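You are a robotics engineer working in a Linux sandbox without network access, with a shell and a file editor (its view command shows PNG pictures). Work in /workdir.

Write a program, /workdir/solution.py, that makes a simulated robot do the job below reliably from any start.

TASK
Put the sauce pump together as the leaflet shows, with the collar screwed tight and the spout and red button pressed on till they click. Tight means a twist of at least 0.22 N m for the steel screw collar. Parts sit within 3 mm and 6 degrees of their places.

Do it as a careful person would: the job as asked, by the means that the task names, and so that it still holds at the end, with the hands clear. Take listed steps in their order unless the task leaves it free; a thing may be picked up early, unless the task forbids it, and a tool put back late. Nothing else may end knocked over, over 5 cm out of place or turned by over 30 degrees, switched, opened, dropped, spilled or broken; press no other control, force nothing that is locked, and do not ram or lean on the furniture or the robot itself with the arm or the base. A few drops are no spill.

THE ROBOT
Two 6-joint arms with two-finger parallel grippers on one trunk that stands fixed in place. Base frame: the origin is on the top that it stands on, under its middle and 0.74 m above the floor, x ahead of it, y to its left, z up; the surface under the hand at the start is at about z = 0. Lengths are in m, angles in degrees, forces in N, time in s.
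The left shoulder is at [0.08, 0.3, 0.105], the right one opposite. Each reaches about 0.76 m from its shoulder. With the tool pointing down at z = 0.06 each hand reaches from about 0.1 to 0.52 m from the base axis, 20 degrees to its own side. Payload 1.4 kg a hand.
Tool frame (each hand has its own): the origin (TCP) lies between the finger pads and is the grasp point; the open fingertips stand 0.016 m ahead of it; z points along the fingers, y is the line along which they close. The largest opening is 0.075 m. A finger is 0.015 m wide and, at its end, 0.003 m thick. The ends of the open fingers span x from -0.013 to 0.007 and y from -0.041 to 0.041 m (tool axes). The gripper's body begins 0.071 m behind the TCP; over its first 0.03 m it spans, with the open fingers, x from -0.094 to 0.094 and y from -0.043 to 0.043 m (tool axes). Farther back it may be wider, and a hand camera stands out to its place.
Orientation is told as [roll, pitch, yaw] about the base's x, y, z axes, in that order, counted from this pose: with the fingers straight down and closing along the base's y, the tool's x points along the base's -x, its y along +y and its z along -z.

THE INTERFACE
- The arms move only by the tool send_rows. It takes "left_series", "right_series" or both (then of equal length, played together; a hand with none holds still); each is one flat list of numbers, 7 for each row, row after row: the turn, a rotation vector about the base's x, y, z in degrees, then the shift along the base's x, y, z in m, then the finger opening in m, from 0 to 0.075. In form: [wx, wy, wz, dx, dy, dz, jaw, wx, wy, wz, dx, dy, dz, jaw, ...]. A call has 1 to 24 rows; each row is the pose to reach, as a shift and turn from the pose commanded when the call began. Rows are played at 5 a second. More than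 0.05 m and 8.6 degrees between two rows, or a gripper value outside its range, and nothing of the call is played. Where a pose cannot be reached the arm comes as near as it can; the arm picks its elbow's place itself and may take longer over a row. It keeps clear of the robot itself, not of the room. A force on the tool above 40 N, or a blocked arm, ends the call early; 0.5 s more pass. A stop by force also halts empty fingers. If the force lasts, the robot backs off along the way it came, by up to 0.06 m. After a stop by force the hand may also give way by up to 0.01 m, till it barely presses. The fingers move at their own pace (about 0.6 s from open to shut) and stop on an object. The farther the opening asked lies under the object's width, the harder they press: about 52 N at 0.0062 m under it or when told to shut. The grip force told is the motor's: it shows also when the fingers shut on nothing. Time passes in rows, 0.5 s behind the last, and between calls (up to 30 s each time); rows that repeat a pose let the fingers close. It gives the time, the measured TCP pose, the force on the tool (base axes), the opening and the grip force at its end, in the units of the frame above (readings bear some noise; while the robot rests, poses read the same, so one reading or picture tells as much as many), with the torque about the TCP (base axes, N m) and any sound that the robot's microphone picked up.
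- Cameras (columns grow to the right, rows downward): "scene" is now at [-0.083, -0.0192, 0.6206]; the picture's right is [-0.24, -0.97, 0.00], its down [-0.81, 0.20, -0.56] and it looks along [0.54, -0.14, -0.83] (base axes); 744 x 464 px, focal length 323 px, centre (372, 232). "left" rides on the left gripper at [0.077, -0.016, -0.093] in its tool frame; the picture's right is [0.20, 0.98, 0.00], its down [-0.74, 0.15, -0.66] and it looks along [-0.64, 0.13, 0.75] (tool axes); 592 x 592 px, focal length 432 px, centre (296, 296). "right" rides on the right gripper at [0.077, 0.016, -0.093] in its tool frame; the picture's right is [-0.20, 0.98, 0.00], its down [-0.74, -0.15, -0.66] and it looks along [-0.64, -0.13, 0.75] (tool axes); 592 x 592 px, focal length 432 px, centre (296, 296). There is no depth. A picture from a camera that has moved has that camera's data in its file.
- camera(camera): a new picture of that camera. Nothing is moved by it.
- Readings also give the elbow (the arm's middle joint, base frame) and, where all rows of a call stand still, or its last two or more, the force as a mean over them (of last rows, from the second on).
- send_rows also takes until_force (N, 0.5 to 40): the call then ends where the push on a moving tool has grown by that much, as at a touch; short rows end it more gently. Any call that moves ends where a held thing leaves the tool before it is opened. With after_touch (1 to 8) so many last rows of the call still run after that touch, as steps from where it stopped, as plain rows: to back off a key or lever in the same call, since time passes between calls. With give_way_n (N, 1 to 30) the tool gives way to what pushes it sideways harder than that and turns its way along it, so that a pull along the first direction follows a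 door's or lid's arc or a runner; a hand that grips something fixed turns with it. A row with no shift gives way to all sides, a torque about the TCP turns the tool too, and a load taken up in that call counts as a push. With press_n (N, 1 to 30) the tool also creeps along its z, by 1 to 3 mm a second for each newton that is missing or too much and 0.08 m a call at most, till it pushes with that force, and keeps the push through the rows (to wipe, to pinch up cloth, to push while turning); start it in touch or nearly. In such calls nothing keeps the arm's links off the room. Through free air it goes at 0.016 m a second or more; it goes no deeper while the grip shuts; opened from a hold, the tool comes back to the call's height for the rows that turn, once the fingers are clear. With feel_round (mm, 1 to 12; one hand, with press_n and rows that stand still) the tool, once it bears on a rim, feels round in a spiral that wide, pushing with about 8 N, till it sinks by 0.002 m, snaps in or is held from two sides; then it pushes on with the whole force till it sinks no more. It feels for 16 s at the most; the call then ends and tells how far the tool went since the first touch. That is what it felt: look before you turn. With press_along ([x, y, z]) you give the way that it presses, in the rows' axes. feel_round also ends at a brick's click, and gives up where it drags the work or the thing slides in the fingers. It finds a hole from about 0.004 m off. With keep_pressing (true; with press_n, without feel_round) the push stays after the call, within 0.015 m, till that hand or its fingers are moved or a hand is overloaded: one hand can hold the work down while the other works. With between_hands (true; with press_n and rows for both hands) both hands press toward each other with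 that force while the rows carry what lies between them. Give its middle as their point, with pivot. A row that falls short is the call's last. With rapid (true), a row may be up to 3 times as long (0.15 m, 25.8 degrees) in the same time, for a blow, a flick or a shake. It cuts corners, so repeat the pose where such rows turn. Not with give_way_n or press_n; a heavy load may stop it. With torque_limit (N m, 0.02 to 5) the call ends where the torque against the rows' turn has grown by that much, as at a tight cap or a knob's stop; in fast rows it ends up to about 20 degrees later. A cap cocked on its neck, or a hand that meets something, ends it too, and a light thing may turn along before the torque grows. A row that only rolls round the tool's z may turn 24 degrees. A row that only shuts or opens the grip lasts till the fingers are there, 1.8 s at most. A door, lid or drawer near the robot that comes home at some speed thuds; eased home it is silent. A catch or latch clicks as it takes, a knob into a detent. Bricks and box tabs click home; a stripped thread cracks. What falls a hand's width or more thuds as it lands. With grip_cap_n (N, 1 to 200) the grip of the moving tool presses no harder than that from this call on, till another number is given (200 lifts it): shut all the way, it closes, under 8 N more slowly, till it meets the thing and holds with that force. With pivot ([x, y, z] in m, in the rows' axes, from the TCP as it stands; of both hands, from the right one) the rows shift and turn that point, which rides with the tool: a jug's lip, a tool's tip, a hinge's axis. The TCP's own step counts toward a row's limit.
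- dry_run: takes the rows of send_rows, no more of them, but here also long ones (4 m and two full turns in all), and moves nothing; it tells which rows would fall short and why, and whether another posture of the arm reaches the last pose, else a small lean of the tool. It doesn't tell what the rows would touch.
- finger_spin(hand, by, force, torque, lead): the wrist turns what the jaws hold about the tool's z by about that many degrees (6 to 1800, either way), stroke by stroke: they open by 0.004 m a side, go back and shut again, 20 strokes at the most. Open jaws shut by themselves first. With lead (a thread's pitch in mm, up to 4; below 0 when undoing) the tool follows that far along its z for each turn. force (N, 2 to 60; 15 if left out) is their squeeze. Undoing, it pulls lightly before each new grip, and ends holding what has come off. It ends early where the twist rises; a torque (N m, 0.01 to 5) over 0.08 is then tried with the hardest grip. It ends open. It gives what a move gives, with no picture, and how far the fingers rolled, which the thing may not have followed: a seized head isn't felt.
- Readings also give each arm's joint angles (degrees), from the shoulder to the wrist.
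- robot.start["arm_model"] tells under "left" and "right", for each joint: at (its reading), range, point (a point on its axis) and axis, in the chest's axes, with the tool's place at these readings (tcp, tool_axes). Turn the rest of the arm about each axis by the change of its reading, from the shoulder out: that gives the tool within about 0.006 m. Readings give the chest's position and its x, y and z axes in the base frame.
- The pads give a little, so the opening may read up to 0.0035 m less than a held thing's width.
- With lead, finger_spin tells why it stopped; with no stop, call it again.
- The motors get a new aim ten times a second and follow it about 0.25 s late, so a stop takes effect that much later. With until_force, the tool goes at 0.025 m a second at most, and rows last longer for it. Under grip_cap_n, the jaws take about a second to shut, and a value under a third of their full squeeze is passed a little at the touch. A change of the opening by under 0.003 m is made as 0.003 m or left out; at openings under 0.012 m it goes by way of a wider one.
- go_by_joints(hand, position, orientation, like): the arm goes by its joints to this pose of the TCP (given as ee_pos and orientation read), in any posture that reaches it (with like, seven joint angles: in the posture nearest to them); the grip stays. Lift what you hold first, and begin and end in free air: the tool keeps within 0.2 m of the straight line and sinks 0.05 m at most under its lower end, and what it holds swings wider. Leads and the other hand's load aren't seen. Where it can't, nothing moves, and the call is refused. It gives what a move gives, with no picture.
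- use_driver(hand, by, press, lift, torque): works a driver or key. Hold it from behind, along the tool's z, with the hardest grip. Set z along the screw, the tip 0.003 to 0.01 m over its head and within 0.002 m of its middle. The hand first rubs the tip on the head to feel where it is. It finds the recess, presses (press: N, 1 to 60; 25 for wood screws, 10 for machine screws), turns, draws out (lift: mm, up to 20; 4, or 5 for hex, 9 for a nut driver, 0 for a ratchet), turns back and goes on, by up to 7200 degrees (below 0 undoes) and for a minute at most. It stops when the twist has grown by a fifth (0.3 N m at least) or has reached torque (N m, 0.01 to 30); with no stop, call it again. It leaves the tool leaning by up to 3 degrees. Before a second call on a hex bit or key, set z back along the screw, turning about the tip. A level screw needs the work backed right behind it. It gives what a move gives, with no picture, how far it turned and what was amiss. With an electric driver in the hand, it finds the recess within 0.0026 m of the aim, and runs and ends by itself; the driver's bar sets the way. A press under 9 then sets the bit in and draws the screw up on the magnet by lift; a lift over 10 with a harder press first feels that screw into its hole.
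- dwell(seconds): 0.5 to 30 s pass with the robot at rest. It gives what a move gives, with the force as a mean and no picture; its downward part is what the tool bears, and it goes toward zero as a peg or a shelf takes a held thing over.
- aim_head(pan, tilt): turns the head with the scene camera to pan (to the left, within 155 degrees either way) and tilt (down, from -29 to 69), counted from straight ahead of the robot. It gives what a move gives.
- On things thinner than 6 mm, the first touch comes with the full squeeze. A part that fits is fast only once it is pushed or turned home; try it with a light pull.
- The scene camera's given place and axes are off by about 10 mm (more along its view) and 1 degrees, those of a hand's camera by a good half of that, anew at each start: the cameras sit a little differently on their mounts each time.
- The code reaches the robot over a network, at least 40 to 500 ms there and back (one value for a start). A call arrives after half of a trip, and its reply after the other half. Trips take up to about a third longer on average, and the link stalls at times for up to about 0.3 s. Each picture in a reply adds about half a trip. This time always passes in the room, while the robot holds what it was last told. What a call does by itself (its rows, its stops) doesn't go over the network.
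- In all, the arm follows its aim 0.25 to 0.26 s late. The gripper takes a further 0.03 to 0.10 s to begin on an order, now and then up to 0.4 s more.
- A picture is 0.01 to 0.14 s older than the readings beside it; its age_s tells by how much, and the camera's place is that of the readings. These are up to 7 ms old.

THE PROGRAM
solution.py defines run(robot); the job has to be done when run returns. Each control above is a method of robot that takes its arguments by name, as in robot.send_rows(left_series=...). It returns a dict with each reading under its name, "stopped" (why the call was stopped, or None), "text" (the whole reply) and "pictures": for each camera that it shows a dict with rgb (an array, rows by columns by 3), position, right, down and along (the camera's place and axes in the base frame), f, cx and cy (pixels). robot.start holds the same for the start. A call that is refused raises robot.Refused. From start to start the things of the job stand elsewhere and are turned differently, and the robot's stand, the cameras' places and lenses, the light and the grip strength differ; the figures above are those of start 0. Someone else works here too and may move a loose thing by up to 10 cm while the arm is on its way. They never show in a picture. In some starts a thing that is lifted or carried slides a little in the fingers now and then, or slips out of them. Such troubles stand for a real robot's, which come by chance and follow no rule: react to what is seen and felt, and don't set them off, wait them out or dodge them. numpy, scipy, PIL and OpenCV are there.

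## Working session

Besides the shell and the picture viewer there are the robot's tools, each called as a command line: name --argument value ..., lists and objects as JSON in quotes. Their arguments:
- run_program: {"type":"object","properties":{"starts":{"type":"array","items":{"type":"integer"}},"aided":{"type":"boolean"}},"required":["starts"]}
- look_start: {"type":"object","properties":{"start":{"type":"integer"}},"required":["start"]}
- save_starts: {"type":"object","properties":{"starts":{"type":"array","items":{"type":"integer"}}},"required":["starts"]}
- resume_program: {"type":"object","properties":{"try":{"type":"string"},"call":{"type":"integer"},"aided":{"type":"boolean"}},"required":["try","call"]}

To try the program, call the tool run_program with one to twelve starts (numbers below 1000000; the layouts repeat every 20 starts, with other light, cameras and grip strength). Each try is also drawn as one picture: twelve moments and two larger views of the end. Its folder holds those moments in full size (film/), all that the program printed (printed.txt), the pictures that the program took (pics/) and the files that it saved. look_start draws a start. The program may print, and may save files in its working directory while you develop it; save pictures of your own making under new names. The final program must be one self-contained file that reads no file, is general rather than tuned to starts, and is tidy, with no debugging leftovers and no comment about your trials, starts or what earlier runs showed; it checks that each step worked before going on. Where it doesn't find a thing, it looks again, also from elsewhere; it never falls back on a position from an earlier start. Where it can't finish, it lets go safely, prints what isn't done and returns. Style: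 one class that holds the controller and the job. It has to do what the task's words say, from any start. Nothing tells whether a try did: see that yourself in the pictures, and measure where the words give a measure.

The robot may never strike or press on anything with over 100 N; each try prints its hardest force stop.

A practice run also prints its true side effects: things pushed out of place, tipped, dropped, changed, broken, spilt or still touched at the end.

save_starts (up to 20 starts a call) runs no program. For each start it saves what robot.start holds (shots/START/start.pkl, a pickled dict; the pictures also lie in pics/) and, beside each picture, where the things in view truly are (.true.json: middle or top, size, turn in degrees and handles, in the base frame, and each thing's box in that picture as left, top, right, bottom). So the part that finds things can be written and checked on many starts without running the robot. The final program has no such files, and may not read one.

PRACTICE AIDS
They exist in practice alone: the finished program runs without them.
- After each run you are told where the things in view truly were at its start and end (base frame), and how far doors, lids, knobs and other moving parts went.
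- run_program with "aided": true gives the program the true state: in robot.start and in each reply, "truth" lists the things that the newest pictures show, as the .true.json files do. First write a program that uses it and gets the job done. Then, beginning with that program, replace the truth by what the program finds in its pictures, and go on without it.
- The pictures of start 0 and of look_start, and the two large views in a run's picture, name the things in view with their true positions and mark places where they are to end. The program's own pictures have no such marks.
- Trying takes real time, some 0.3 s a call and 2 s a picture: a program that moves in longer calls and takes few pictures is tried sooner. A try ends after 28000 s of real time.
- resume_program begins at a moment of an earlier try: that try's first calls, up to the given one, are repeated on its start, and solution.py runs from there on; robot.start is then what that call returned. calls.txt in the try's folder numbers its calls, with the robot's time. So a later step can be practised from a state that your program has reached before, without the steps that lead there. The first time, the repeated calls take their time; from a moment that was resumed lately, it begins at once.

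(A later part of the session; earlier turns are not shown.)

View /workdir/runs/002_start10/film.png

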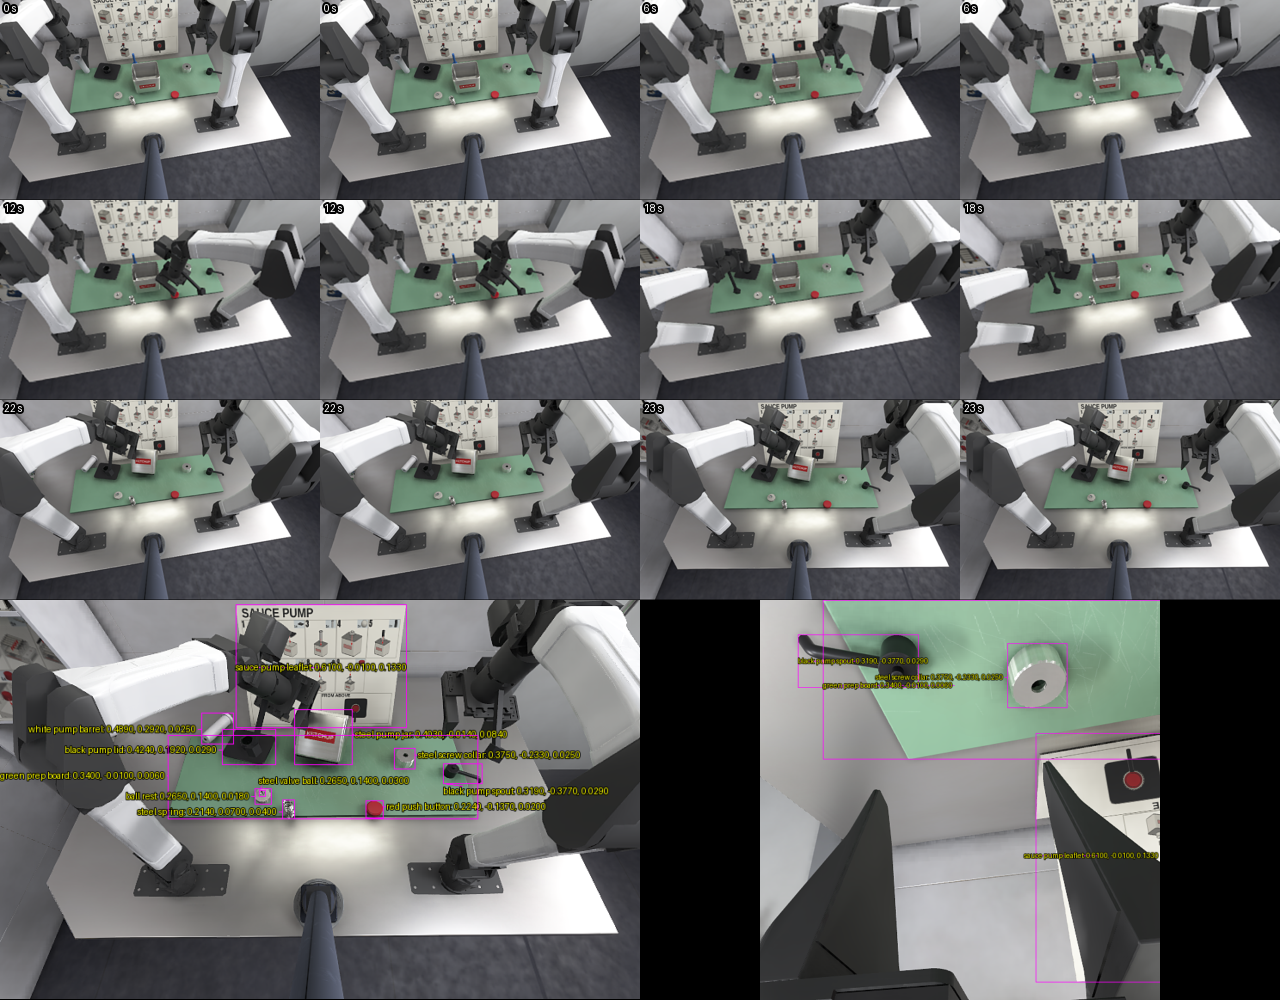

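```bash
cd /workdir; cat > mont.py <<'E'
import sys,cv2,numpy as np,glob,os
def mont(files,out,cols=3,scale=1.0,crop=None):
    ims=[]
    for f in files:
        im=cv2.imread(f) if isinstance(f,str) else f
        if crop: im=im[crop[1]:crop[3],crop[0]:crop[2]]
        if scale!=1: im=cv2.resize(im,None,fx=scale,fy=scale,interpolation=cv2.INTER_AREA if scale<1 else cv2.INTER_CUBIC)
        im=im.copy()
        if isinstance(f,str): cv2.putText(im,os.path.basename(f)[:-4],(3,14),0,0.5,(0,255,255),1)
        ims.append(im)
    H=max(i.shape[0] for i in ims);W=max(i.shape[1] for i in ims)
    rows=(len(ims)+cols-1)//cols
    o=np.zeros((rows*H,cols*W,3),np.uint8)
    for k,i in enumerate(ims): o[k//cols*H:k//cols*H+i.shape[0],k%cols*W:k%cols*W+i.shape[1]]=i
    cv2.imwrite(out,o)
if __name__=='__main__':
    d=sys.argv[1]; cols=int(sys.argv[2]); sc=float(sys.argv[3])
    fs=[]
    for a in sys.argv[4:]: fs+=sorted(glob.glob(f'{d}/pics/{int(a):03d}_*.png'))
    mont(fs,'/workdir/v/m.png',cols,sc)
E
python3 mont.py runs/002_start10 3 0.9 6 8 11 13 15 17; cp v/m.png v/m1.png; python3 mont.py runs/002_start10 3 0.9 20 22 25 30 32 34
```

```text
(no output)
```

View /workdir/v/m1.png

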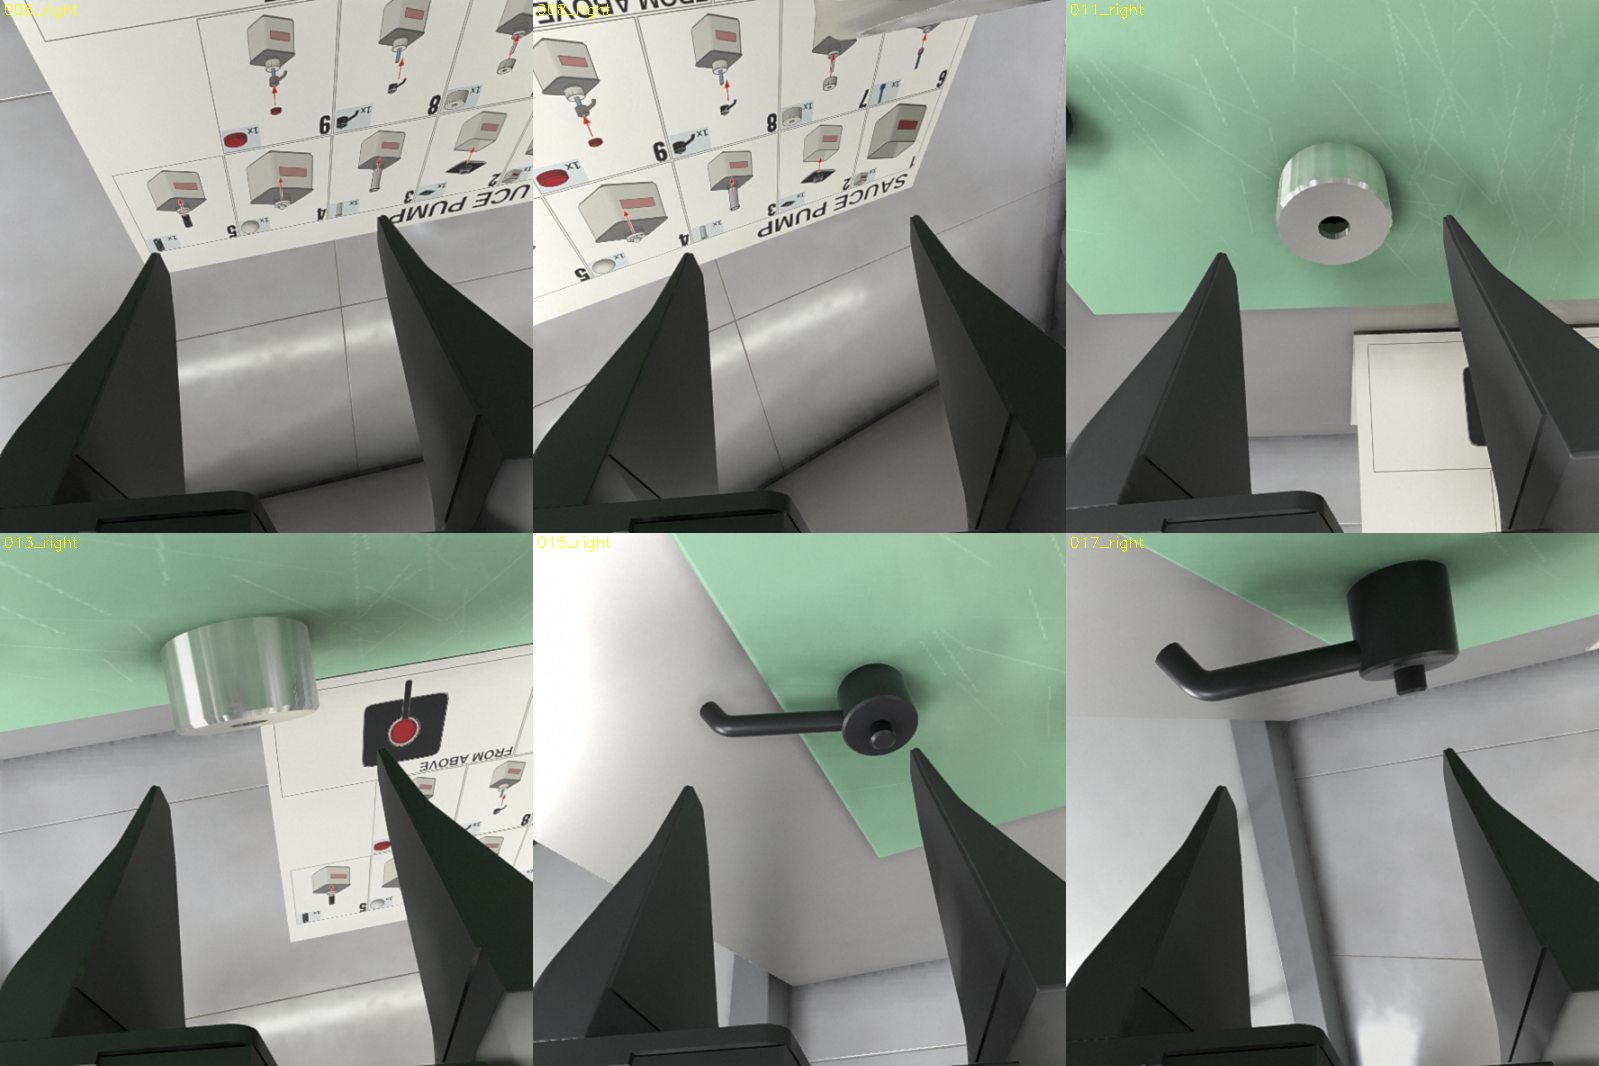

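View /workdir/v/m.png

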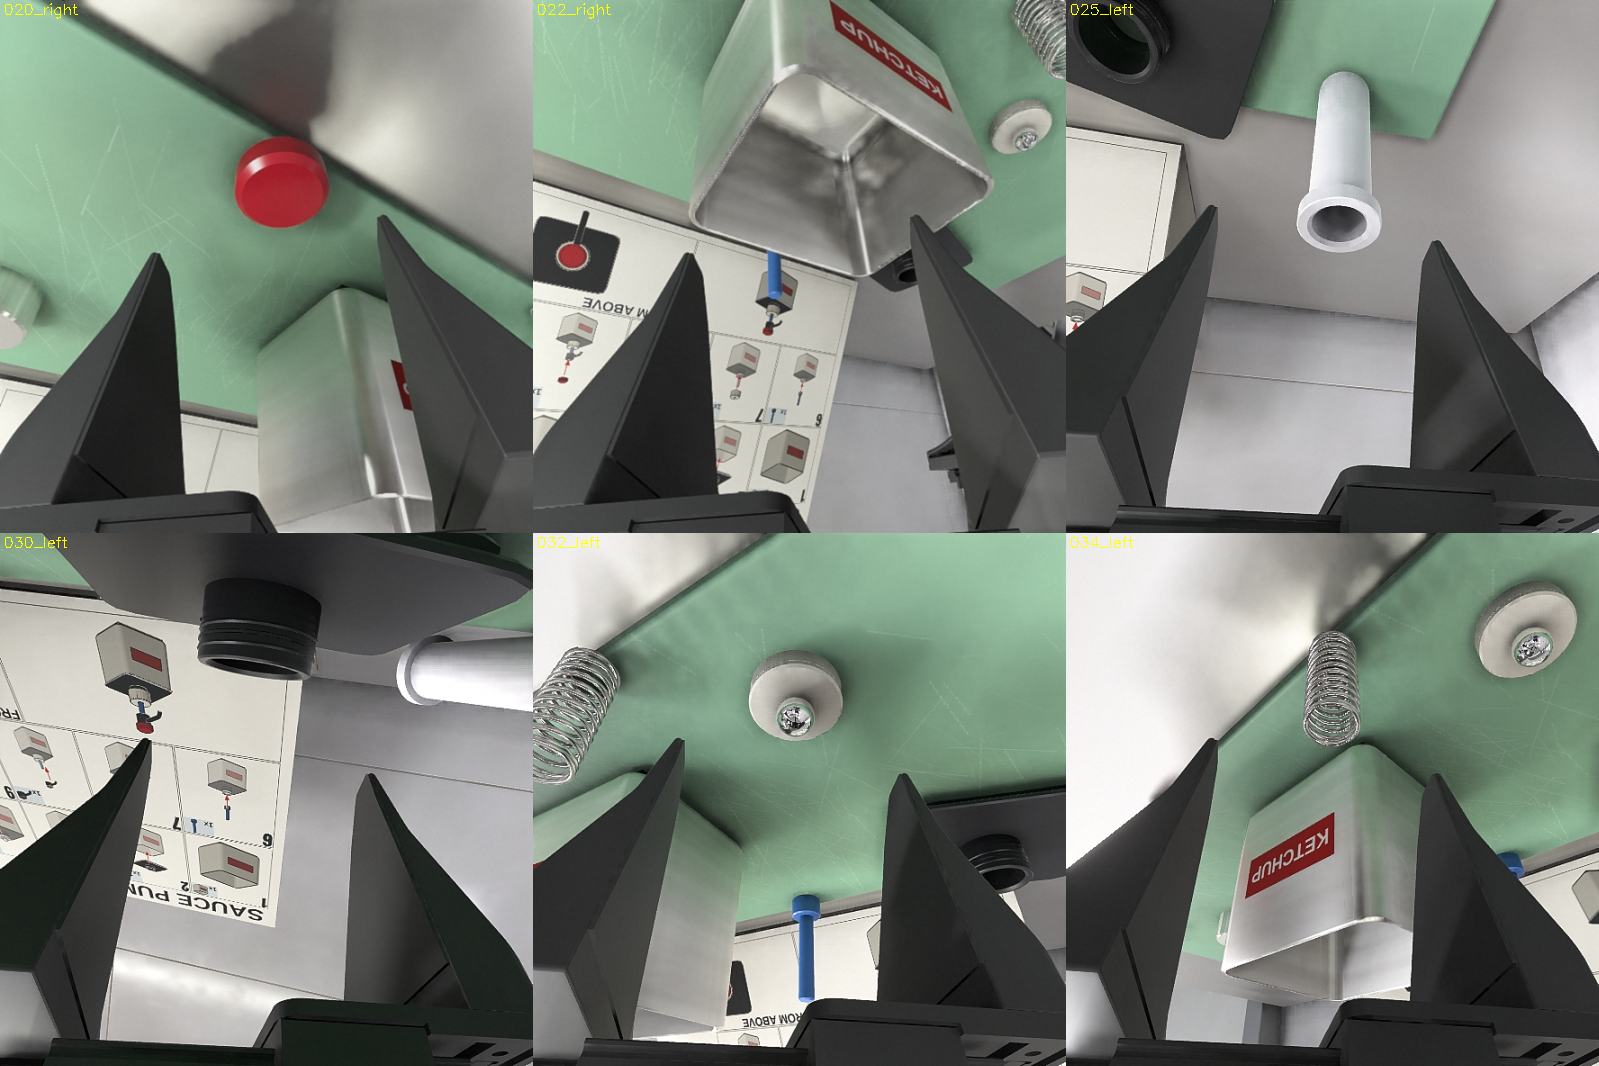

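```bash
cd /workdir; python3 -c "
import cv2,numpy as np
a=cv2.imread('runs/002_start10/pics/006_right.png')[0:310,90:592][::-1,::-1]
b=cv2.imread('runs/002_start10/pics/030_left.png')[60:330,0:340][::-1,::-1]
a=cv2.resize(a,None,fx=2.6,fy=2.6,interpolation=cv2.INTER_CUBIC); b=cv2.resize(b,None,fx=2.6,fy=2.6,interpolation=cv2.INTER_CUBIC)
o=np.zeros((a.shape[0]+b.shape[0],a.shape[1],3),np.uint8); o[:a.shape[0]]=a; o[a.shape[0]:,:b.shape[1]]=b
cv2.imwrite('v/m.png',o)"; cat runs/002_start10/pics/011_right.json
```

```text
{"position": [0.2649, -0.2314, 0.1578], "right": [0.0167, 0.9992, 0.0345], "down": [0.6243, -0.0374, 0.7803], "along": [0.781, 0.0085, -0.6245], "f": 431.8, "cx": 296.0, "cy": 296.0, "age_s": 0.02}
```

View /workdir/v/m.png

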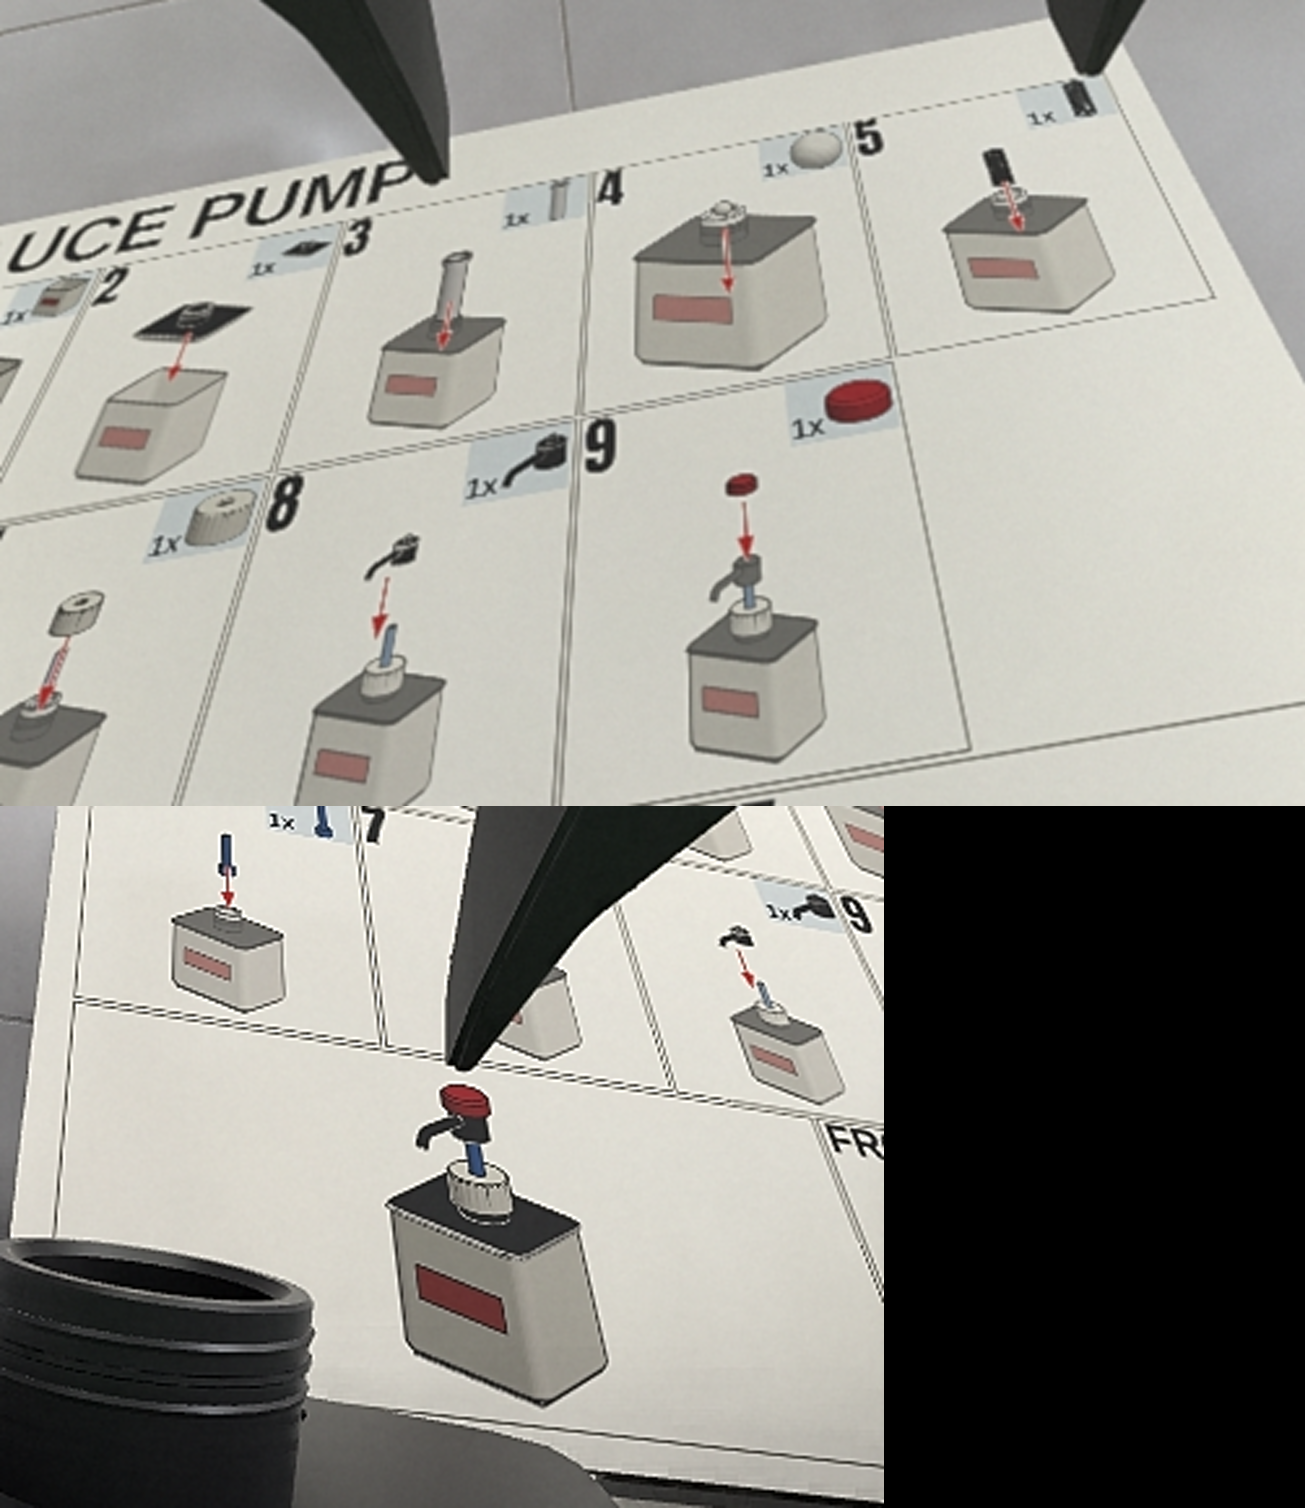

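```bash
cd /workdir; cat > devlog.py <<'E'
import pickle, numpy as np
class Logged:
    """dev only: records every call and reply"""
    def __init__(s, robot):
        s._r=robot; s.start=robot.start; s.Refused=robot.Refused; s._f=open('log.pkl','wb'); s.n=0; s.truth=robot.start.get('truth')
        s._put('start',{},robot.start)
    def _put(s,name,kw,r):
        d={k:v for k,v in r.items() if k!='pictures'}
        d['pictures']={c:{k:v for k,v in p.items() if k!='rgb'} for c,p in r.get('pictures',{}).items()}
        pickle.dump((s.n,name,kw,d),s._f); s._f.flush()
    def __getattr__(s,name):
        def call(**kw):
            s.n+=1
            r=getattr(s._r,name)(**kw); s._put(name,kw,r); s.truth=r.get('truth',s.truth); return r
        return call
def load(d,rgb=True):
    import glob,cv2,re
    out=[]; f=open(d+'/log.pkl','rb')
    while True:
        try: out.append(pickle.load(f))
        except EOFError: break
    if rgb:
        fs={}
        for p in sorted(glob.glob(d+'/pics/*.png'),key=lambda p:int(p.split('/')[-1].split('_')[0])): fs.setdefault(p[:-4].split('_')[-1],[]).append(p)
        for n,name,kw,r in out:
            for c,p in r['pictures'].items():
                if fs.get(c): p['file']=fs[c].pop(0)
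    return out
def rgb(p):
    import cv2
    return dict(p,rgb=cv2.imread(p['file'])[:,:,::-1].copy())
E
cat > exp0.py <<'E'
import numpy as np
from scipy.spatial.transform import Rotation as Rot
R0=np.diag([-1.,1,-1])
def rpy(R): return Rot.from_matrix(R@R0.T).as_euler('xyz',degrees=True)
def tool(az,lean,roll=0):
    return Rot.from_euler('z',az,degrees=True).as_matrix()@Rot.from_euler('y',-lean,degrees=True).as_matrix()@Rot.from_euler('z',roll,degrees=True).as_matrix()@R0
class Bot:
    def __init__(s,robot):
        s.r=robot; s.last=robot.start; s.cmd={}; s.jaw={'left':.075,'right':.075}
    def pose(s,h): return np.array(s.last[h+'_ee_pos']),Rot.from_euler('xyz',s.last[h+'_orientation'],degrees=True).as_matrix()@R0
    def joints(s,h,p,R):
        s.last=s.r.go_by_joints(hand=h,position=list(map(float,p)),orientation=list(map(float,rpy(R)))); s.cmd[h]=(np.array(p,float),R)
    def move(s,h,p=None,R=None,jaw=None,step=0.035,hold=0,**kw):
        p0,Ra=s.cmd[h]; p=p0 if p is None else np.array(p,float); R=Ra if R is None else R
        if jaw is not None: s.jaw[h]=jaw
        w=Rot.from_matrix(R@Ra.T).as_rotvec(degrees=True); d=p-p0
        n=max(1,int(np.ceil(max(np.linalg.norm(d)/step,np.linalg.norm(w)/8))))
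        rows=[np.r_[w*k/n,d*k/n,s.jaw[h]] for k in list(range(1,n+1))+[n]*hold]
        s.last=s.r.send_rows(**{h+'_series':[float(x) for x in np.ravel(rows)]},**kw)
        s.cmd[h]=(p,R)
        if 'commanded pose is now' in s.last['text']: s.cmd[h]=s.pose(h)
        ex=[l for l in s.last['text'].split('\n') if not l.startswith(('left_','right_','t:','chest','head','left joints','right joints'))]
        a,B=s.pose(h)
        print(h,'t',s.last['t'],'err',((a-p)*1000).round(1),Rot.from_matrix(B@R.T).as_rotvec(degrees=True).round(1),'F',s.last[h+'_contact_force'],'w',s.last[h+'_width'],s.last[h+'_grasp_force'],*ex)
        return s.last
    def shot(s,c,wait=True):
        return s.r.camera(camera=c)['pictures'][c]
E
cat > solution.py <<'E'
import sys; sys.path.insert(0,'/workdir')
from exp0 import *
from devlog import Logged
def run(robot):
    robot=Logged(robot); b=Bot(robot)
    for h,s in (('left',1),('right',-1)):
        b.joints(h,[0.38,0.3*s,0.2],tool(0,15))
    for h,s in (('left',1),('right',-1)):
        for p,az,lean in [((.33,.2,.19),-20,8),((.26,.1,.19),-45,8),((.26,.1,.19),-10,12),((.26,.1,.19),-80,12),((.28,.02,.19),-50,20),((.28,.02,.25),-50,30),((.28,.02,.19),-50,35),((.22,.0,.19),-30,20),((.22,.12,.18),20,5),((.36,.1,.18),-35,12),((.38,.28,.18),0,10),((.3,.33,.17),-50,5),((.3,.2,.17),50,5)]:
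            b.move(h,[p[0],p[1]*s,p[2]],tool(az*s,lean),hold=2); b.shot(h)
        b.move(h,[.28,.04*s,.19],tool(-50*s,20),hold=2); b.shot(h)
        for d in [(1,0,0),(1,0,0),(1,0,0),(-1,0,0),(-1,0,0),(-3,0,0),(0,1,0),(0,1,0),(0,2,0),(0,-1,0),(0,-1,0),(0,-3,0),(0,0,1),(0,0,1),(0,0,-1),(0,0,-1),(0,0,-3)]:
            p0=b.pose(h)[0]
            b.move(h,b.cmd[h][0]+np.array(d)/1000,hold=1); print('   step',d,((b.pose(h)[0]-p0)*1000).round(1))
            if abs(sum(d))>1: b.shot(h)
        b.move(h,[.4,.2*s,.22],tool(-20*s,45),hold=2); b.shot(h); b.shot('scene')
        for j in (.05,.025,0):
            b.move(h,jaw=j,hold=4); b.shot(h)
        b.shot('scene')
        b.move(h,[.3,.1*s,.3],tool(-70*s,80),jaw=.075,hold=2); b.shot('scene')
        b.move(h,[.25,.42*s,.22],tool(35*s,25),jaw=.075,hold=2)
    b.shot('scene')
E
```

```text
(no output)
```

run_program --starts '[10,18,14]' --aided true

```text
start 10: the program ran to its end; ended at 130 s after 127 calls; force stops 0; side effects: none; picture: runs/003_start10/film.png
truly, at the start (base frame, m): steel pump jar middle [0.31, -0.01, 0.068], turned -90.0 degrees; black pump lid middle [0.424, 0.192, 0.029], turned -107.0 degrees; white pump barrel middle [0.448, 0.306, 0.065], turned 61.0 degrees; steel valve ball middle [0.265, 0.14, 0.03], turned -90.0 degrees; steel spring middle [0.214, 0.07, 0.04], turned 158.0 degrees; blue piston middle [0.455, 0.041, 0.052], turned 158.0 degrees; steel screw collar middle [0.375, -0.233, 0.025], turned 19.0 degrees; black pump spout middle [0.319, -0.377, 0.029], turned -26.0 degrees; red push button middle [0.224, -0.137, 0.02], turned -34.0 degrees; ball rest middle [0.265, 0.14, 0.018], turned -90.0 degrees; green prep board middle [0.34, -0.01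, 0.006], turned -90.0 degrees; sauce pump leaflet middle [0.61, -0.01, 0.133], turned -90.0 degrees
truly, at the end (base frame, m): steel pump jar middle [0.31, -0.01, 0.068], turned -90.0 degrees; black pump lid middle [0.424, 0.192, 0.029], turned -107.0 degrees; white pump barrel middle [0.448, 0.306, 0.065], turned 61.0 degrees; steel valve ball middle [0.265, 0.14, 0.03], turned -90.0 degrees; steel spring middle [0.214, 0.07, 0.04], turned 158.0 degrees; blue piston middle [0.455, 0.041, 0.052], turned 158.0 degrees; steel screw collar middle [0.375, -0.233, 0.025], turned 19.0 degrees; black pump spout middle [0.319, -0.377, 0.029], turned -26.0 degrees; red push button middle [0.224, -0.137, 0.02], turned -34.0 degrees; ball rest middle [0.265, 0.14, 0.018], turned -90.0 degrees
2.2 -0.3] [-0.5 -0.2 -0.4] F [-0.4, 0.4, -0.2] w 0.0751 0.1
   step (1, 0, 0) [1.  0.8 0. ]
right t 100.2 err [-0.3 -1.3  0.7] [-0.4 -0.4 -0.4] F [-0.7, -0.2, -0.7] w 0.0751 0.1
   step (1, 0, 0) [1.3 0.9 1. ]
right t 101.2 err [-0.8 -1.6  0.3] [-0.4 -0.4 -0.3] F [-0.9, -0.1, -0.4] w 0.0751 0.0
   step (1, 0, 0) [ 0.5 -0.3 -0.4]
right t 102.2 err [ 0.1 -1.5  0.3] [-0.4 -0.4 -0.3] F [-0.2, -1.0, 0.1] w 0.0751 0.1
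   step (-1, 0, 0) [-0.1  0.1  0. ]
right t 103.1 err [ 0.7 -1.1  0.4] [-0.4 -0.4 -0.2] F [-0.8, -0.8, -0.1] w 0.0751 0.0
   step (-1, 0, 0) [-0.4  0.4  0.1]
right t 104.1 err [ 1.5 -1.1 -1.3] [-0.7 -0.2 -0.1] F [0.4, 1.0, 0.6] w 0.0751 0.1
   step (-3, 0, 0) [-2.2  0.  -1.7]
right t 105.2 err [ 0.6 -1.  -1.3] [-0.6 -0.1  0. ] F [-0.1, 0.5, 0.3] w 0.0751 0.0
   step (0, 1, 0) [-0.9  1.1  0. ]
right t 106.1 err [ 0.3 -1.7 -1.3] [-0.6 -0.1  0. ] F [0.3, -0.3, -0.3] w 0.0751 0.1
   step (0, 1, 0) [-0.3  0.3  0. ]
right t 107.1 err [-0.3 -1.9 -0.1] [-0.2 -0.3  0.1] F [-1.2, -0.8, 0.1] w 0.0751 0.0
   step (0, 2, 0) [-0.6  1.8  1.2]
right t 108.2 err [ 0.  -1.1  0. ] [-0.2 -0.3  0.1] F [-1.1, -0.3, 0.1] w 0.0751 0.0
   step (0, -1, 0) [ 0.3 -0.2  0.1]
right t 109.1 err [ 0.3 -0.3  0.4] [-0.2 -0.3 -0. ] F [-0.2, -0.9, 0.2] w 0.0751 0.1
   step (0, -1, 0) [ 0.3 -0.2  0.4]
right t 110.1 err [ 0.4 -0.2 -1.7] [-0.6 -0.1 -0.2] F [1.2, 0.6, 0.4] w 0.0751 0.1
   step (0, -3, 0) [ 0.1 -2.9 -2.1]
right t 111.2 err [ 0.4 -0.2 -2.6] [-0.6 -0.1 -0.2] F [0.2, 0.0, -0.5] w 0.0751 0.1
   step (0, 0, 1) [0.  0.  0.1]
right t 112.1 err [ 0.6  0.2 -2.4] [-0.5 -0.2 -0.2] F [0.6, 0.0, 0.2] w 0.0751 0.1
   step (0, 0, 1) [0.2 0.4 1.2]
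right t 113.1 err [ 0.6  0.2 -1.4] [-0.5 -0.2 -0.2] F [0.1, 0.3, 0.2] w 0.0751 0.0
   step (0, 0, -1) [0. 0. 0.]
right t 114.1 err [ 0.3  0.  -1.5] [-0.5 -0.  -0.1] F [-0.1, 1.1, 0.9] w 0.0751 0.0
   step (0, 0, -1) [-0.3 -0.2 -1.1]
right t 115.0 err [ 0.3  0.3 -0.6] [-0.5 -0.2 -0.2] F [1.7, 2.8, 1.3] w 0.0751 0.1
   step (0, 0, -3) [ 0.   0.3 -2.1]
right t 117.3 err [-1.2 -0.4 -1. ] [-0.3  0.4 -0. ] F [0.7, -0.9, -0.5] w 0.0751 0.0
right t 119.3 err [-0.9 -0.6 -0.5] [-0.2  0.1 -0. ] F [0.4, 0.1, 0.8] w 0.05 0.0
right t 121.1 err [-1.2  0.  -0.5] [-0.2  0.2  0.1] F [-0.5, -0.1, -0.7] w 0.0252 0.0
right t 123.0 err [-1.  -0.2 -0.5] [-0.2  0.2  0.1] F [-0.3, 0.1, 0.0] w 0.0 38.6
right t 125.8 err [ 0.9 -0.5 -1.1] [-0.2  0.3 -0.3] F [-0.5, -1.7, -0.3] w 0.0747 0.0
right t 129.9 err [ 0.1  0.3 -0.2] [-0.  -0.3  0.4] F [0.0, 0.4, -1.8] w 0.0747 0.0

start 18: the program ran to its end; ended at 173 s after 127 calls; force stops 0; side effects: none; picture: runs/003_start18/film.png
truly, at the start (base frame, m): steel pump jar middle [0.324, -0.021, 0.068], turned -100.0 degrees; black pump lid middle [0.431, 0.159, 0.029], turned -100.0 degrees; white pump barrel middle [0.309, 0.207, 0.065], turned -93.0 degrees; steel valve ball middle [0.265, 0.14, 0.03], turned -90.0 degrees; steel spring middle [0.506, 0.257, 0.011], turned -90.0 degrees; blue piston middle [0.34, -0.137, 0.052], turned -138.0 degrees; steel screw collar middle [0.396, -0.291, 0.025], turned -167.0 degrees; black pump spout middle [0.334, -0.251, 0.029], turned 174.0 degrees; red push button middle [0.233, -0.136, 0.02], turned 88.0 degrees; ball rest middle [0.265, 0.14, 0.018], turned -90.0 degrees; green prep board middle [0.34, -0.01, 0.006], turned -90.0 degrees; sauce pump leaflet middle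 [0.617, 0.016, 0.133], turned -91.0 degrees
truly, at the end (base frame, m): steel pump jar middle [0.324, -0.021, 0.068], turned -100.0 degrees; black pump lid middle [0.431, 0.159, 0.029], turned -100.0 degrees; white pump barrel middle [0.309, 0.207, 0.065], turned -93.0 degrees; steel valve ball middle [0.265, 0.14, 0.03], turned -90.0 degrees; steel spring middle [0.506, 0.257, 0.011], turned -90.0 degrees; blue piston middle [0.34, -0.137, 0.052], turned -138.0 degrees; steel screw collar middle [0.396, -0.291, 0.025], turned -167.0 degrees; black pump spout middle [0.334, -0.251, 0.029], turned 174.0 degrees; red push button middle [0.233, -0.136, 0.02], turned 88.0 degrees; ball rest middle [0.265, 0.14, 0.018], turned -90.0 degrees
[-0.1 -0.1 -0.3] F [-0.3, -1.5, 0.2] w 0.0749 0.0
   step (1, 0, 0) [1.1 0.8 0.1]
right t 132.0 err [-0.3 -2.1  0.5] [-0.3 -0.2 -0.2] F [-0.1, -0.2, -1.2] w 0.0749 0.1
   step (1, 0, 0) [ 0.6 -0.6 -0.6]
right t 133.2 err [-0.5 -2.1 -0.3] [-0.4  0.  -0.2] F [-0.9, 0.5, 0.7] w 0.0749 0.0
   step (1, 0, 0) [ 0.8  0.  -0.8]
right t 134.5 err [ 0.1 -1.8 -0.3] [-0.4 -0.  -0.1] F [-0.4, -1.0, 0.4] w 0.0749 0.0
   step (-1, 0, 0) [-0.4  0.3  0. ]
right t 135.7 err [ 0.6 -1.4  0.4] [-0.3 -0.1 -0. ] F [-0.2, -0.5, -0.7] w 0.0749 0.1
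   step (-1, 0, 0) [-0.5  0.4  0.7]
right t 137.0 err [2.3 0.1 0.1] [-0.3 -0.   0. ] F [0.7, -0.3, -0.3] w 0.0749 0.1
   step (-3, 0, 0) [-1.3  1.5 -0.3]
right t 138.7 err [ 1.1 -0.4  0.2] [-0.2  0.1  0.1] F [0.5, 0.3, 1.4] w 0.0749 0.0
   step (0, 1, 0) [-1.2  0.5  0.1]
right t 140.0 err [ 1.1 -1.2  0.1] [-0.2  0.1 -0. ] F [-0.8, -1.2, 0.3] w 0.0749 0.0
   step (0, 1, 0) [ 0.   0.2 -0.1]
right t 141.2 err [ 0.1 -1.6  0.1] [-0.2  0.1  0.1] F [-0.1, -0.1, -1.0] w 0.0749 0.1
   step (0, 2, 0) [-1.   1.6  0. ]
right t 143.0 err [ 0.3 -0.8 -0.6] [-0.3  0.1  0.1] F [0.3, 1.0, -0.2] w 0.0749 0.1
   step (0, -1, 0) [ 0.2 -0.2 -0.7]
right t 144.2 err [ 0.2 -0.8 -1.1] [-0.3  0.3 -0. ] F [1.1, 1.0, 0.0] w 0.0749 0.1
   step (0, -1, 0) [-0.1 -1.  -0.5]
right t 145.5 err [-0.7  0.5 -1.8] [-0.4  0.2 -0. ] F [-0.2, 0.4, -0.1] w 0.0749 0.1
   step (0, -3, 0) [-0.9 -1.7 -0.7]
right t 147.2 err [-0.2  0.1 -2.4] [-0.4  0.2 -0. ] F [0.0, 0.9, -0.3] w 0.0749 0.1
   step (0, 0, 1) [ 0.5 -0.4  0.4]
right t 148.4 err [ 0.3  0.4 -1.4] [-0.3  0.1 -0. ] F [0.3, -1.1, -0.6] w 0.0749 0.1
   step (0, 0, 1) [0.5 0.3 2. ]
right t 149.7 err [ 0.2  0.1 -0.9] [-0.4  0.2  0.1] F [0.2, 0.9, 1.2] w 0.0749 0.1
   step (0, 0, -1) [-0.1 -0.3 -0.5]
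right t 150.9 err [ 0.2 -0.1 -0.7] [-0.4  0.2 -0. ] F [0.8, 0.9, 0.1] w 0.0749 0.0
   step (0, 0, -1) [ 0.  -0.2 -0.8]
right t 152.2 err [-0.4 -0.6 -2. ] [-0.5  0.3  0.1] F [0.3, 0.2, 1.2] w 0.0749 0.0
   step (0, 0, -3) [-0.6 -0.5 -4.3]
right t 155.1 err [-1.5  0.9 -1.7] [-0.4  0.3 -0.2] F [0.2, 0.4, 0.1] w 0.0749 0.0
right t 158.3 err [-1.5  1.  -1.7] [-0.3  0.1 -0.3] F [0.2, 0.0, -0.2] w 0.0502 0.1
right t 160.8 err [-1.8  0.6 -1.8] [-0.4  0.2 -0.1] F [-0.4, 0.3, -0.3] w 0.0251 0.0
right t 163.4 err [-1.7  0.8 -1.6] [-0.3  0.2 -0.1] F [-1.3, -0.4, -0.4] w 0.0 45.8
right t 167.3 err [ 2.1 -0.8  0.1] [-0.1  0.1 -0.6] F [-0.6, 0.7, 1.9] w 0.0749 0.1
right t 172.1 err [ 1.7  0.8 -0.9] [ 0.  -0.1  0.3] F [-0.3, 0.7, -1.3] w 0.0749 0.2

start 14: the program ran to its end; ended at 128 s after 127 calls; force stops 0; side effects: none; picture: runs/003_start14/film.png
truly, at the start (base frame, m): steel pump jar middle [0.223, -0.048, 0.068], turned -89.0 degrees; black pump lid middle [0.345, 0.122, 0.029], turned -89.0 degrees; white pump barrel middle [0.287, 0.227, 0.065], turned -168.0 degrees; steel valve ball middle [0.225, 0.104, 0.03], turned -89.0 degrees; steel spring middle [0.22, 0.164, 0.04], turned 73.0 degrees; blue piston middle [0.329, -0.241, 0.052], turned -111.0 degrees; steel screw collar middle [0.381, -0.312, 0.025], turned -135.0 degrees; black pump spout middle [0.185, -0.338, 0.029], turned -130.0 degrees; red push button middle [0.191, -0.152, 0.02], turned -68.0 degrees; ball rest middle [0.225, 0.104, 0.018], turned -89.0 degrees; green prep board middle [0.304, -0.045, 0.006], turned -89.0 degrees; sauce pump leaflet middle [0.559, 0.024, 0.133], turned -89.0 degrees
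truly, at the end (base frame, m): steel pump jar middle [0.223, -0.048, 0.068], turned -89.0 degrees; black pump lid middle [0.345, 0.122, 0.029], turned -89.0 degrees; white pump barrel middle [0.287, 0.227, 0.065], turned -168.0 degrees; steel valve ball middle [0.225, 0.104, 0.03], turned -89.0 degrees; steel spring middle [0.22, 0.164, 0.04], turned 73.0 degrees; blue piston middle [0.329, -0.241, 0.052], turned -111.0 degrees; steel screw collar middle [0.381, -0.312, 0.025], turned -135.0 degrees; black pump spout middle [0.185, -0.338, 0.029], turned -130.0 degrees; red push button middle [0.191, -0.152, 0.02], turned -68.0 degrees; ball rest middle [0.225, 0.104, 0.018], turned -89.0 degrees; green prep board middle [0.304, -0.045, 0.006], turned -89.0 degrees
r [ 0.7 -1.9  0.6] [-0.1 -0.1 -0.2] F [-0.2, 0.7, 0.1] w 0.0751 0.1
   step (1, 0, 0) [ 0.4 -0.5 -0.1]
right t 98.9 err [ 0.7 -1.4  0.6] [-0.  -0.2 -0.2] F [-1.1, -0.8, 0.4] w 0.0751 0.2
   step (1, 0, 0) [1.  0.5 0. ]
right t 99.9 err [-0.  -1.3 -0.3] [-0.1 -0.1 -0.2] F [-0.2, -0.4, -1.1] w 0.0751 0.0
   step (1, 0, 0) [ 0.3  0.1 -0.9]
right t 100.8 err [ 1.  -1.4 -0.3] [-0.1 -0.1 -0.2] F [0.6, 0.1, -0.1] w 0.0751 0.1
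   step (-1, 0, 0) [ 0.  -0.1  0. ]
right t 101.8 err [ 1.1 -0.9 -0.1] [-0.1 -0.1 -0.1] F [0.1, -0.7, 0.7] w 0.0751 0.0
   step (-1, 0, 0) [-0.9  0.5  0.2]
right t 102.7 err [ 1.7 -0.6 -1.6] [-0.3  0.1  0.2] F [0.6, 1.1, 0.6] w 0.0751 0.1
   step (-3, 0, 0) [-2.4  0.3 -1.5]
right t 103.8 err [ 1.7 -1.6 -1.6] [-0.3  0.1  0.2] F [0.0, 1.1, 0.6] w 0.0751 0.0
   step (0, 1, 0) [0. 0. 0.]
right t 104.7 err [ 0.9 -2.  -1.4] [-0.2  0.1  0.2] F [3.1, 1.2, 1.9] w 0.0751 0.0
   step (0, 1, 0) [-0.8  0.6  0.2]
right t 105.7 err [ 0.7 -3.1 -1. ] [-0.1 -0.   0.2] F [0.2, -1.0, -0.1] w 0.0751 0.1
   step (0, 2, 0) [-0.2  0.9  0.4]
right t 106.7 err [ 0.8 -2.2 -0.9] [-0.1 -0.   0.2] F [0.6, -0.6, -1.3] w 0.0751 0.1
   step (0, -1, 0) [ 0.1 -0.1  0.1]
right t 107.7 err [ 0.7 -1.2 -0.9] [-0.1 -0.   0.2] F [0.2, 0.0, -0.6] w 0.0751 0.0
   step (0, -1, 0) [-0.1  0.   0. ]
right t 108.6 err [ 1.1  0.4 -1.1] [-0.2  0.1  0.1] F [0.8, 1.7, 0.4] w 0.0751 0.1
   step (0, -3, 0) [ 0.4 -1.4 -0.2]
right t 109.7 err [ 0.6  0.6 -2. ] [-0.3  0.1  0.1] F [-0.1, 0.5, -0.2] w 0.0751 0.1
   step (0, 0, 1) [-0.5  0.2  0.1]
right t 110.6 err [ 0.5  0.3 -1.5] [-0.2  0.1  0.1] F [0.2, -0.4, -0.6] w 0.0751 0.0
   step (0, 0, 1) [-0.1 -0.3  1.5]
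right t 111.5 err [ 0.7  0.3 -0.6] [-0.2  0.1  0.1] F [-0.8, -0.2, 0.1] w 0.0751 0.0
   step (0, 0, -1) [ 0.2  0.  -0.1]
right t 112.5 err [0.8 0.4 0.4] [-0.2  0.1  0.1] F [0.2, 0.8, 0.7] w 0.0751 0.0
   step (0, 0, -1) [0.1 0.1 0. ]
right t 113.5 err [ 0.2  0.  -0.9] [-0.4  0.2  0.1] F [0.3, 0.3, -0.1] w 0.0751 0.1
   step (0, 0, -3) [-0.6 -0.4 -4.3]
right t 115.7 err [-0.7 -0.3 -0.9] [-0.2  0.4 -0.1] F [1.3, 0.4, 0.3] w 0.0751 0.1
right t 117.6 err [-1.2 -0.2 -0.7] [-0.3  0.2 -0.1] F [0.5, 0.9, 0.0] w 0.05 0.0
right t 119.6 err [-1.3  0.  -0.7] [-0.3  0.2 -0.1] F [-0.1, 0.2, 0.1] w 0.0251 0.0
right t 121.4 err [-1.3  0.  -0.7] [-0.3  0.2 -0.1] F [0.9, 0.1, -0.5] w 0.0 44.1
right t 124.2 err [ 1.2 -0.9 -0.3] [-0.1  0.1 -0.3] F [1.2, -0.6, 0.9] w 0.0751 0.0
right t 128.2 err [-0.3  0.7 -2.1] [ 0.2 -0.2  0.4] F [0.2, 1.4, -0.3] w 0.0751 0.0
```

```bash
cd /workdir; python3 -c "
from devlog import *
from mont import mont
L=load('runs/003_start10')
f=lambda c:[r['pictures'][c]['file'] for n,nm,kw,r in L if c in r['pictures']]
print(len(f('left')),len(f('right')),f('scene'))
mont(f('left')[-4:]+f('right')[-4:],'v/m.png',4,0.75)
import cv2
S=[cv2.imread(x) for x in f('scene')]
mont([cv2.resize(S[i][0:330,60:620],None,fx=1.5,fy=1.5,interpolation=cv2.INTER_CUBIC) for i in (1,3,6,7)],'v/m1.png',2)
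print([r['truth'][:2] for n,nm,kw,r in L if nm=='camera'][3])
"
```

```text
23 23 ['runs/003_start10/pics/000_scene.png', 'runs/003_start10/pics/063_scene.png', 'runs/003_start10/pics/071_scene.png', 'runs/003_start10/pics/073_scene.png', 'runs/003_start10/pics/134_scene.png', 'runs/003_start10/pics/141_scene.png', 'runs/003_start10/pics/143_scene.png', 'runs/003_start10/pics/145_scene.png']
[{'name': 'steel pump jar', 'centre': [0.31, -0.01, 0.068], 'size': [0.12, 0.1, 0.112], 'yaw': -90.0, 'tilt': 0, 'foot_top_z': [0.012, 0.124]}, {'name': 'black pump lid', 'centre': [0.424, 0.192, 0.029], 'size': [0.124, 0.104, 0.034], 'yaw': -107.0, 'tilt': 0, 'foot_top_z': [0.012, 0.046]}]
```

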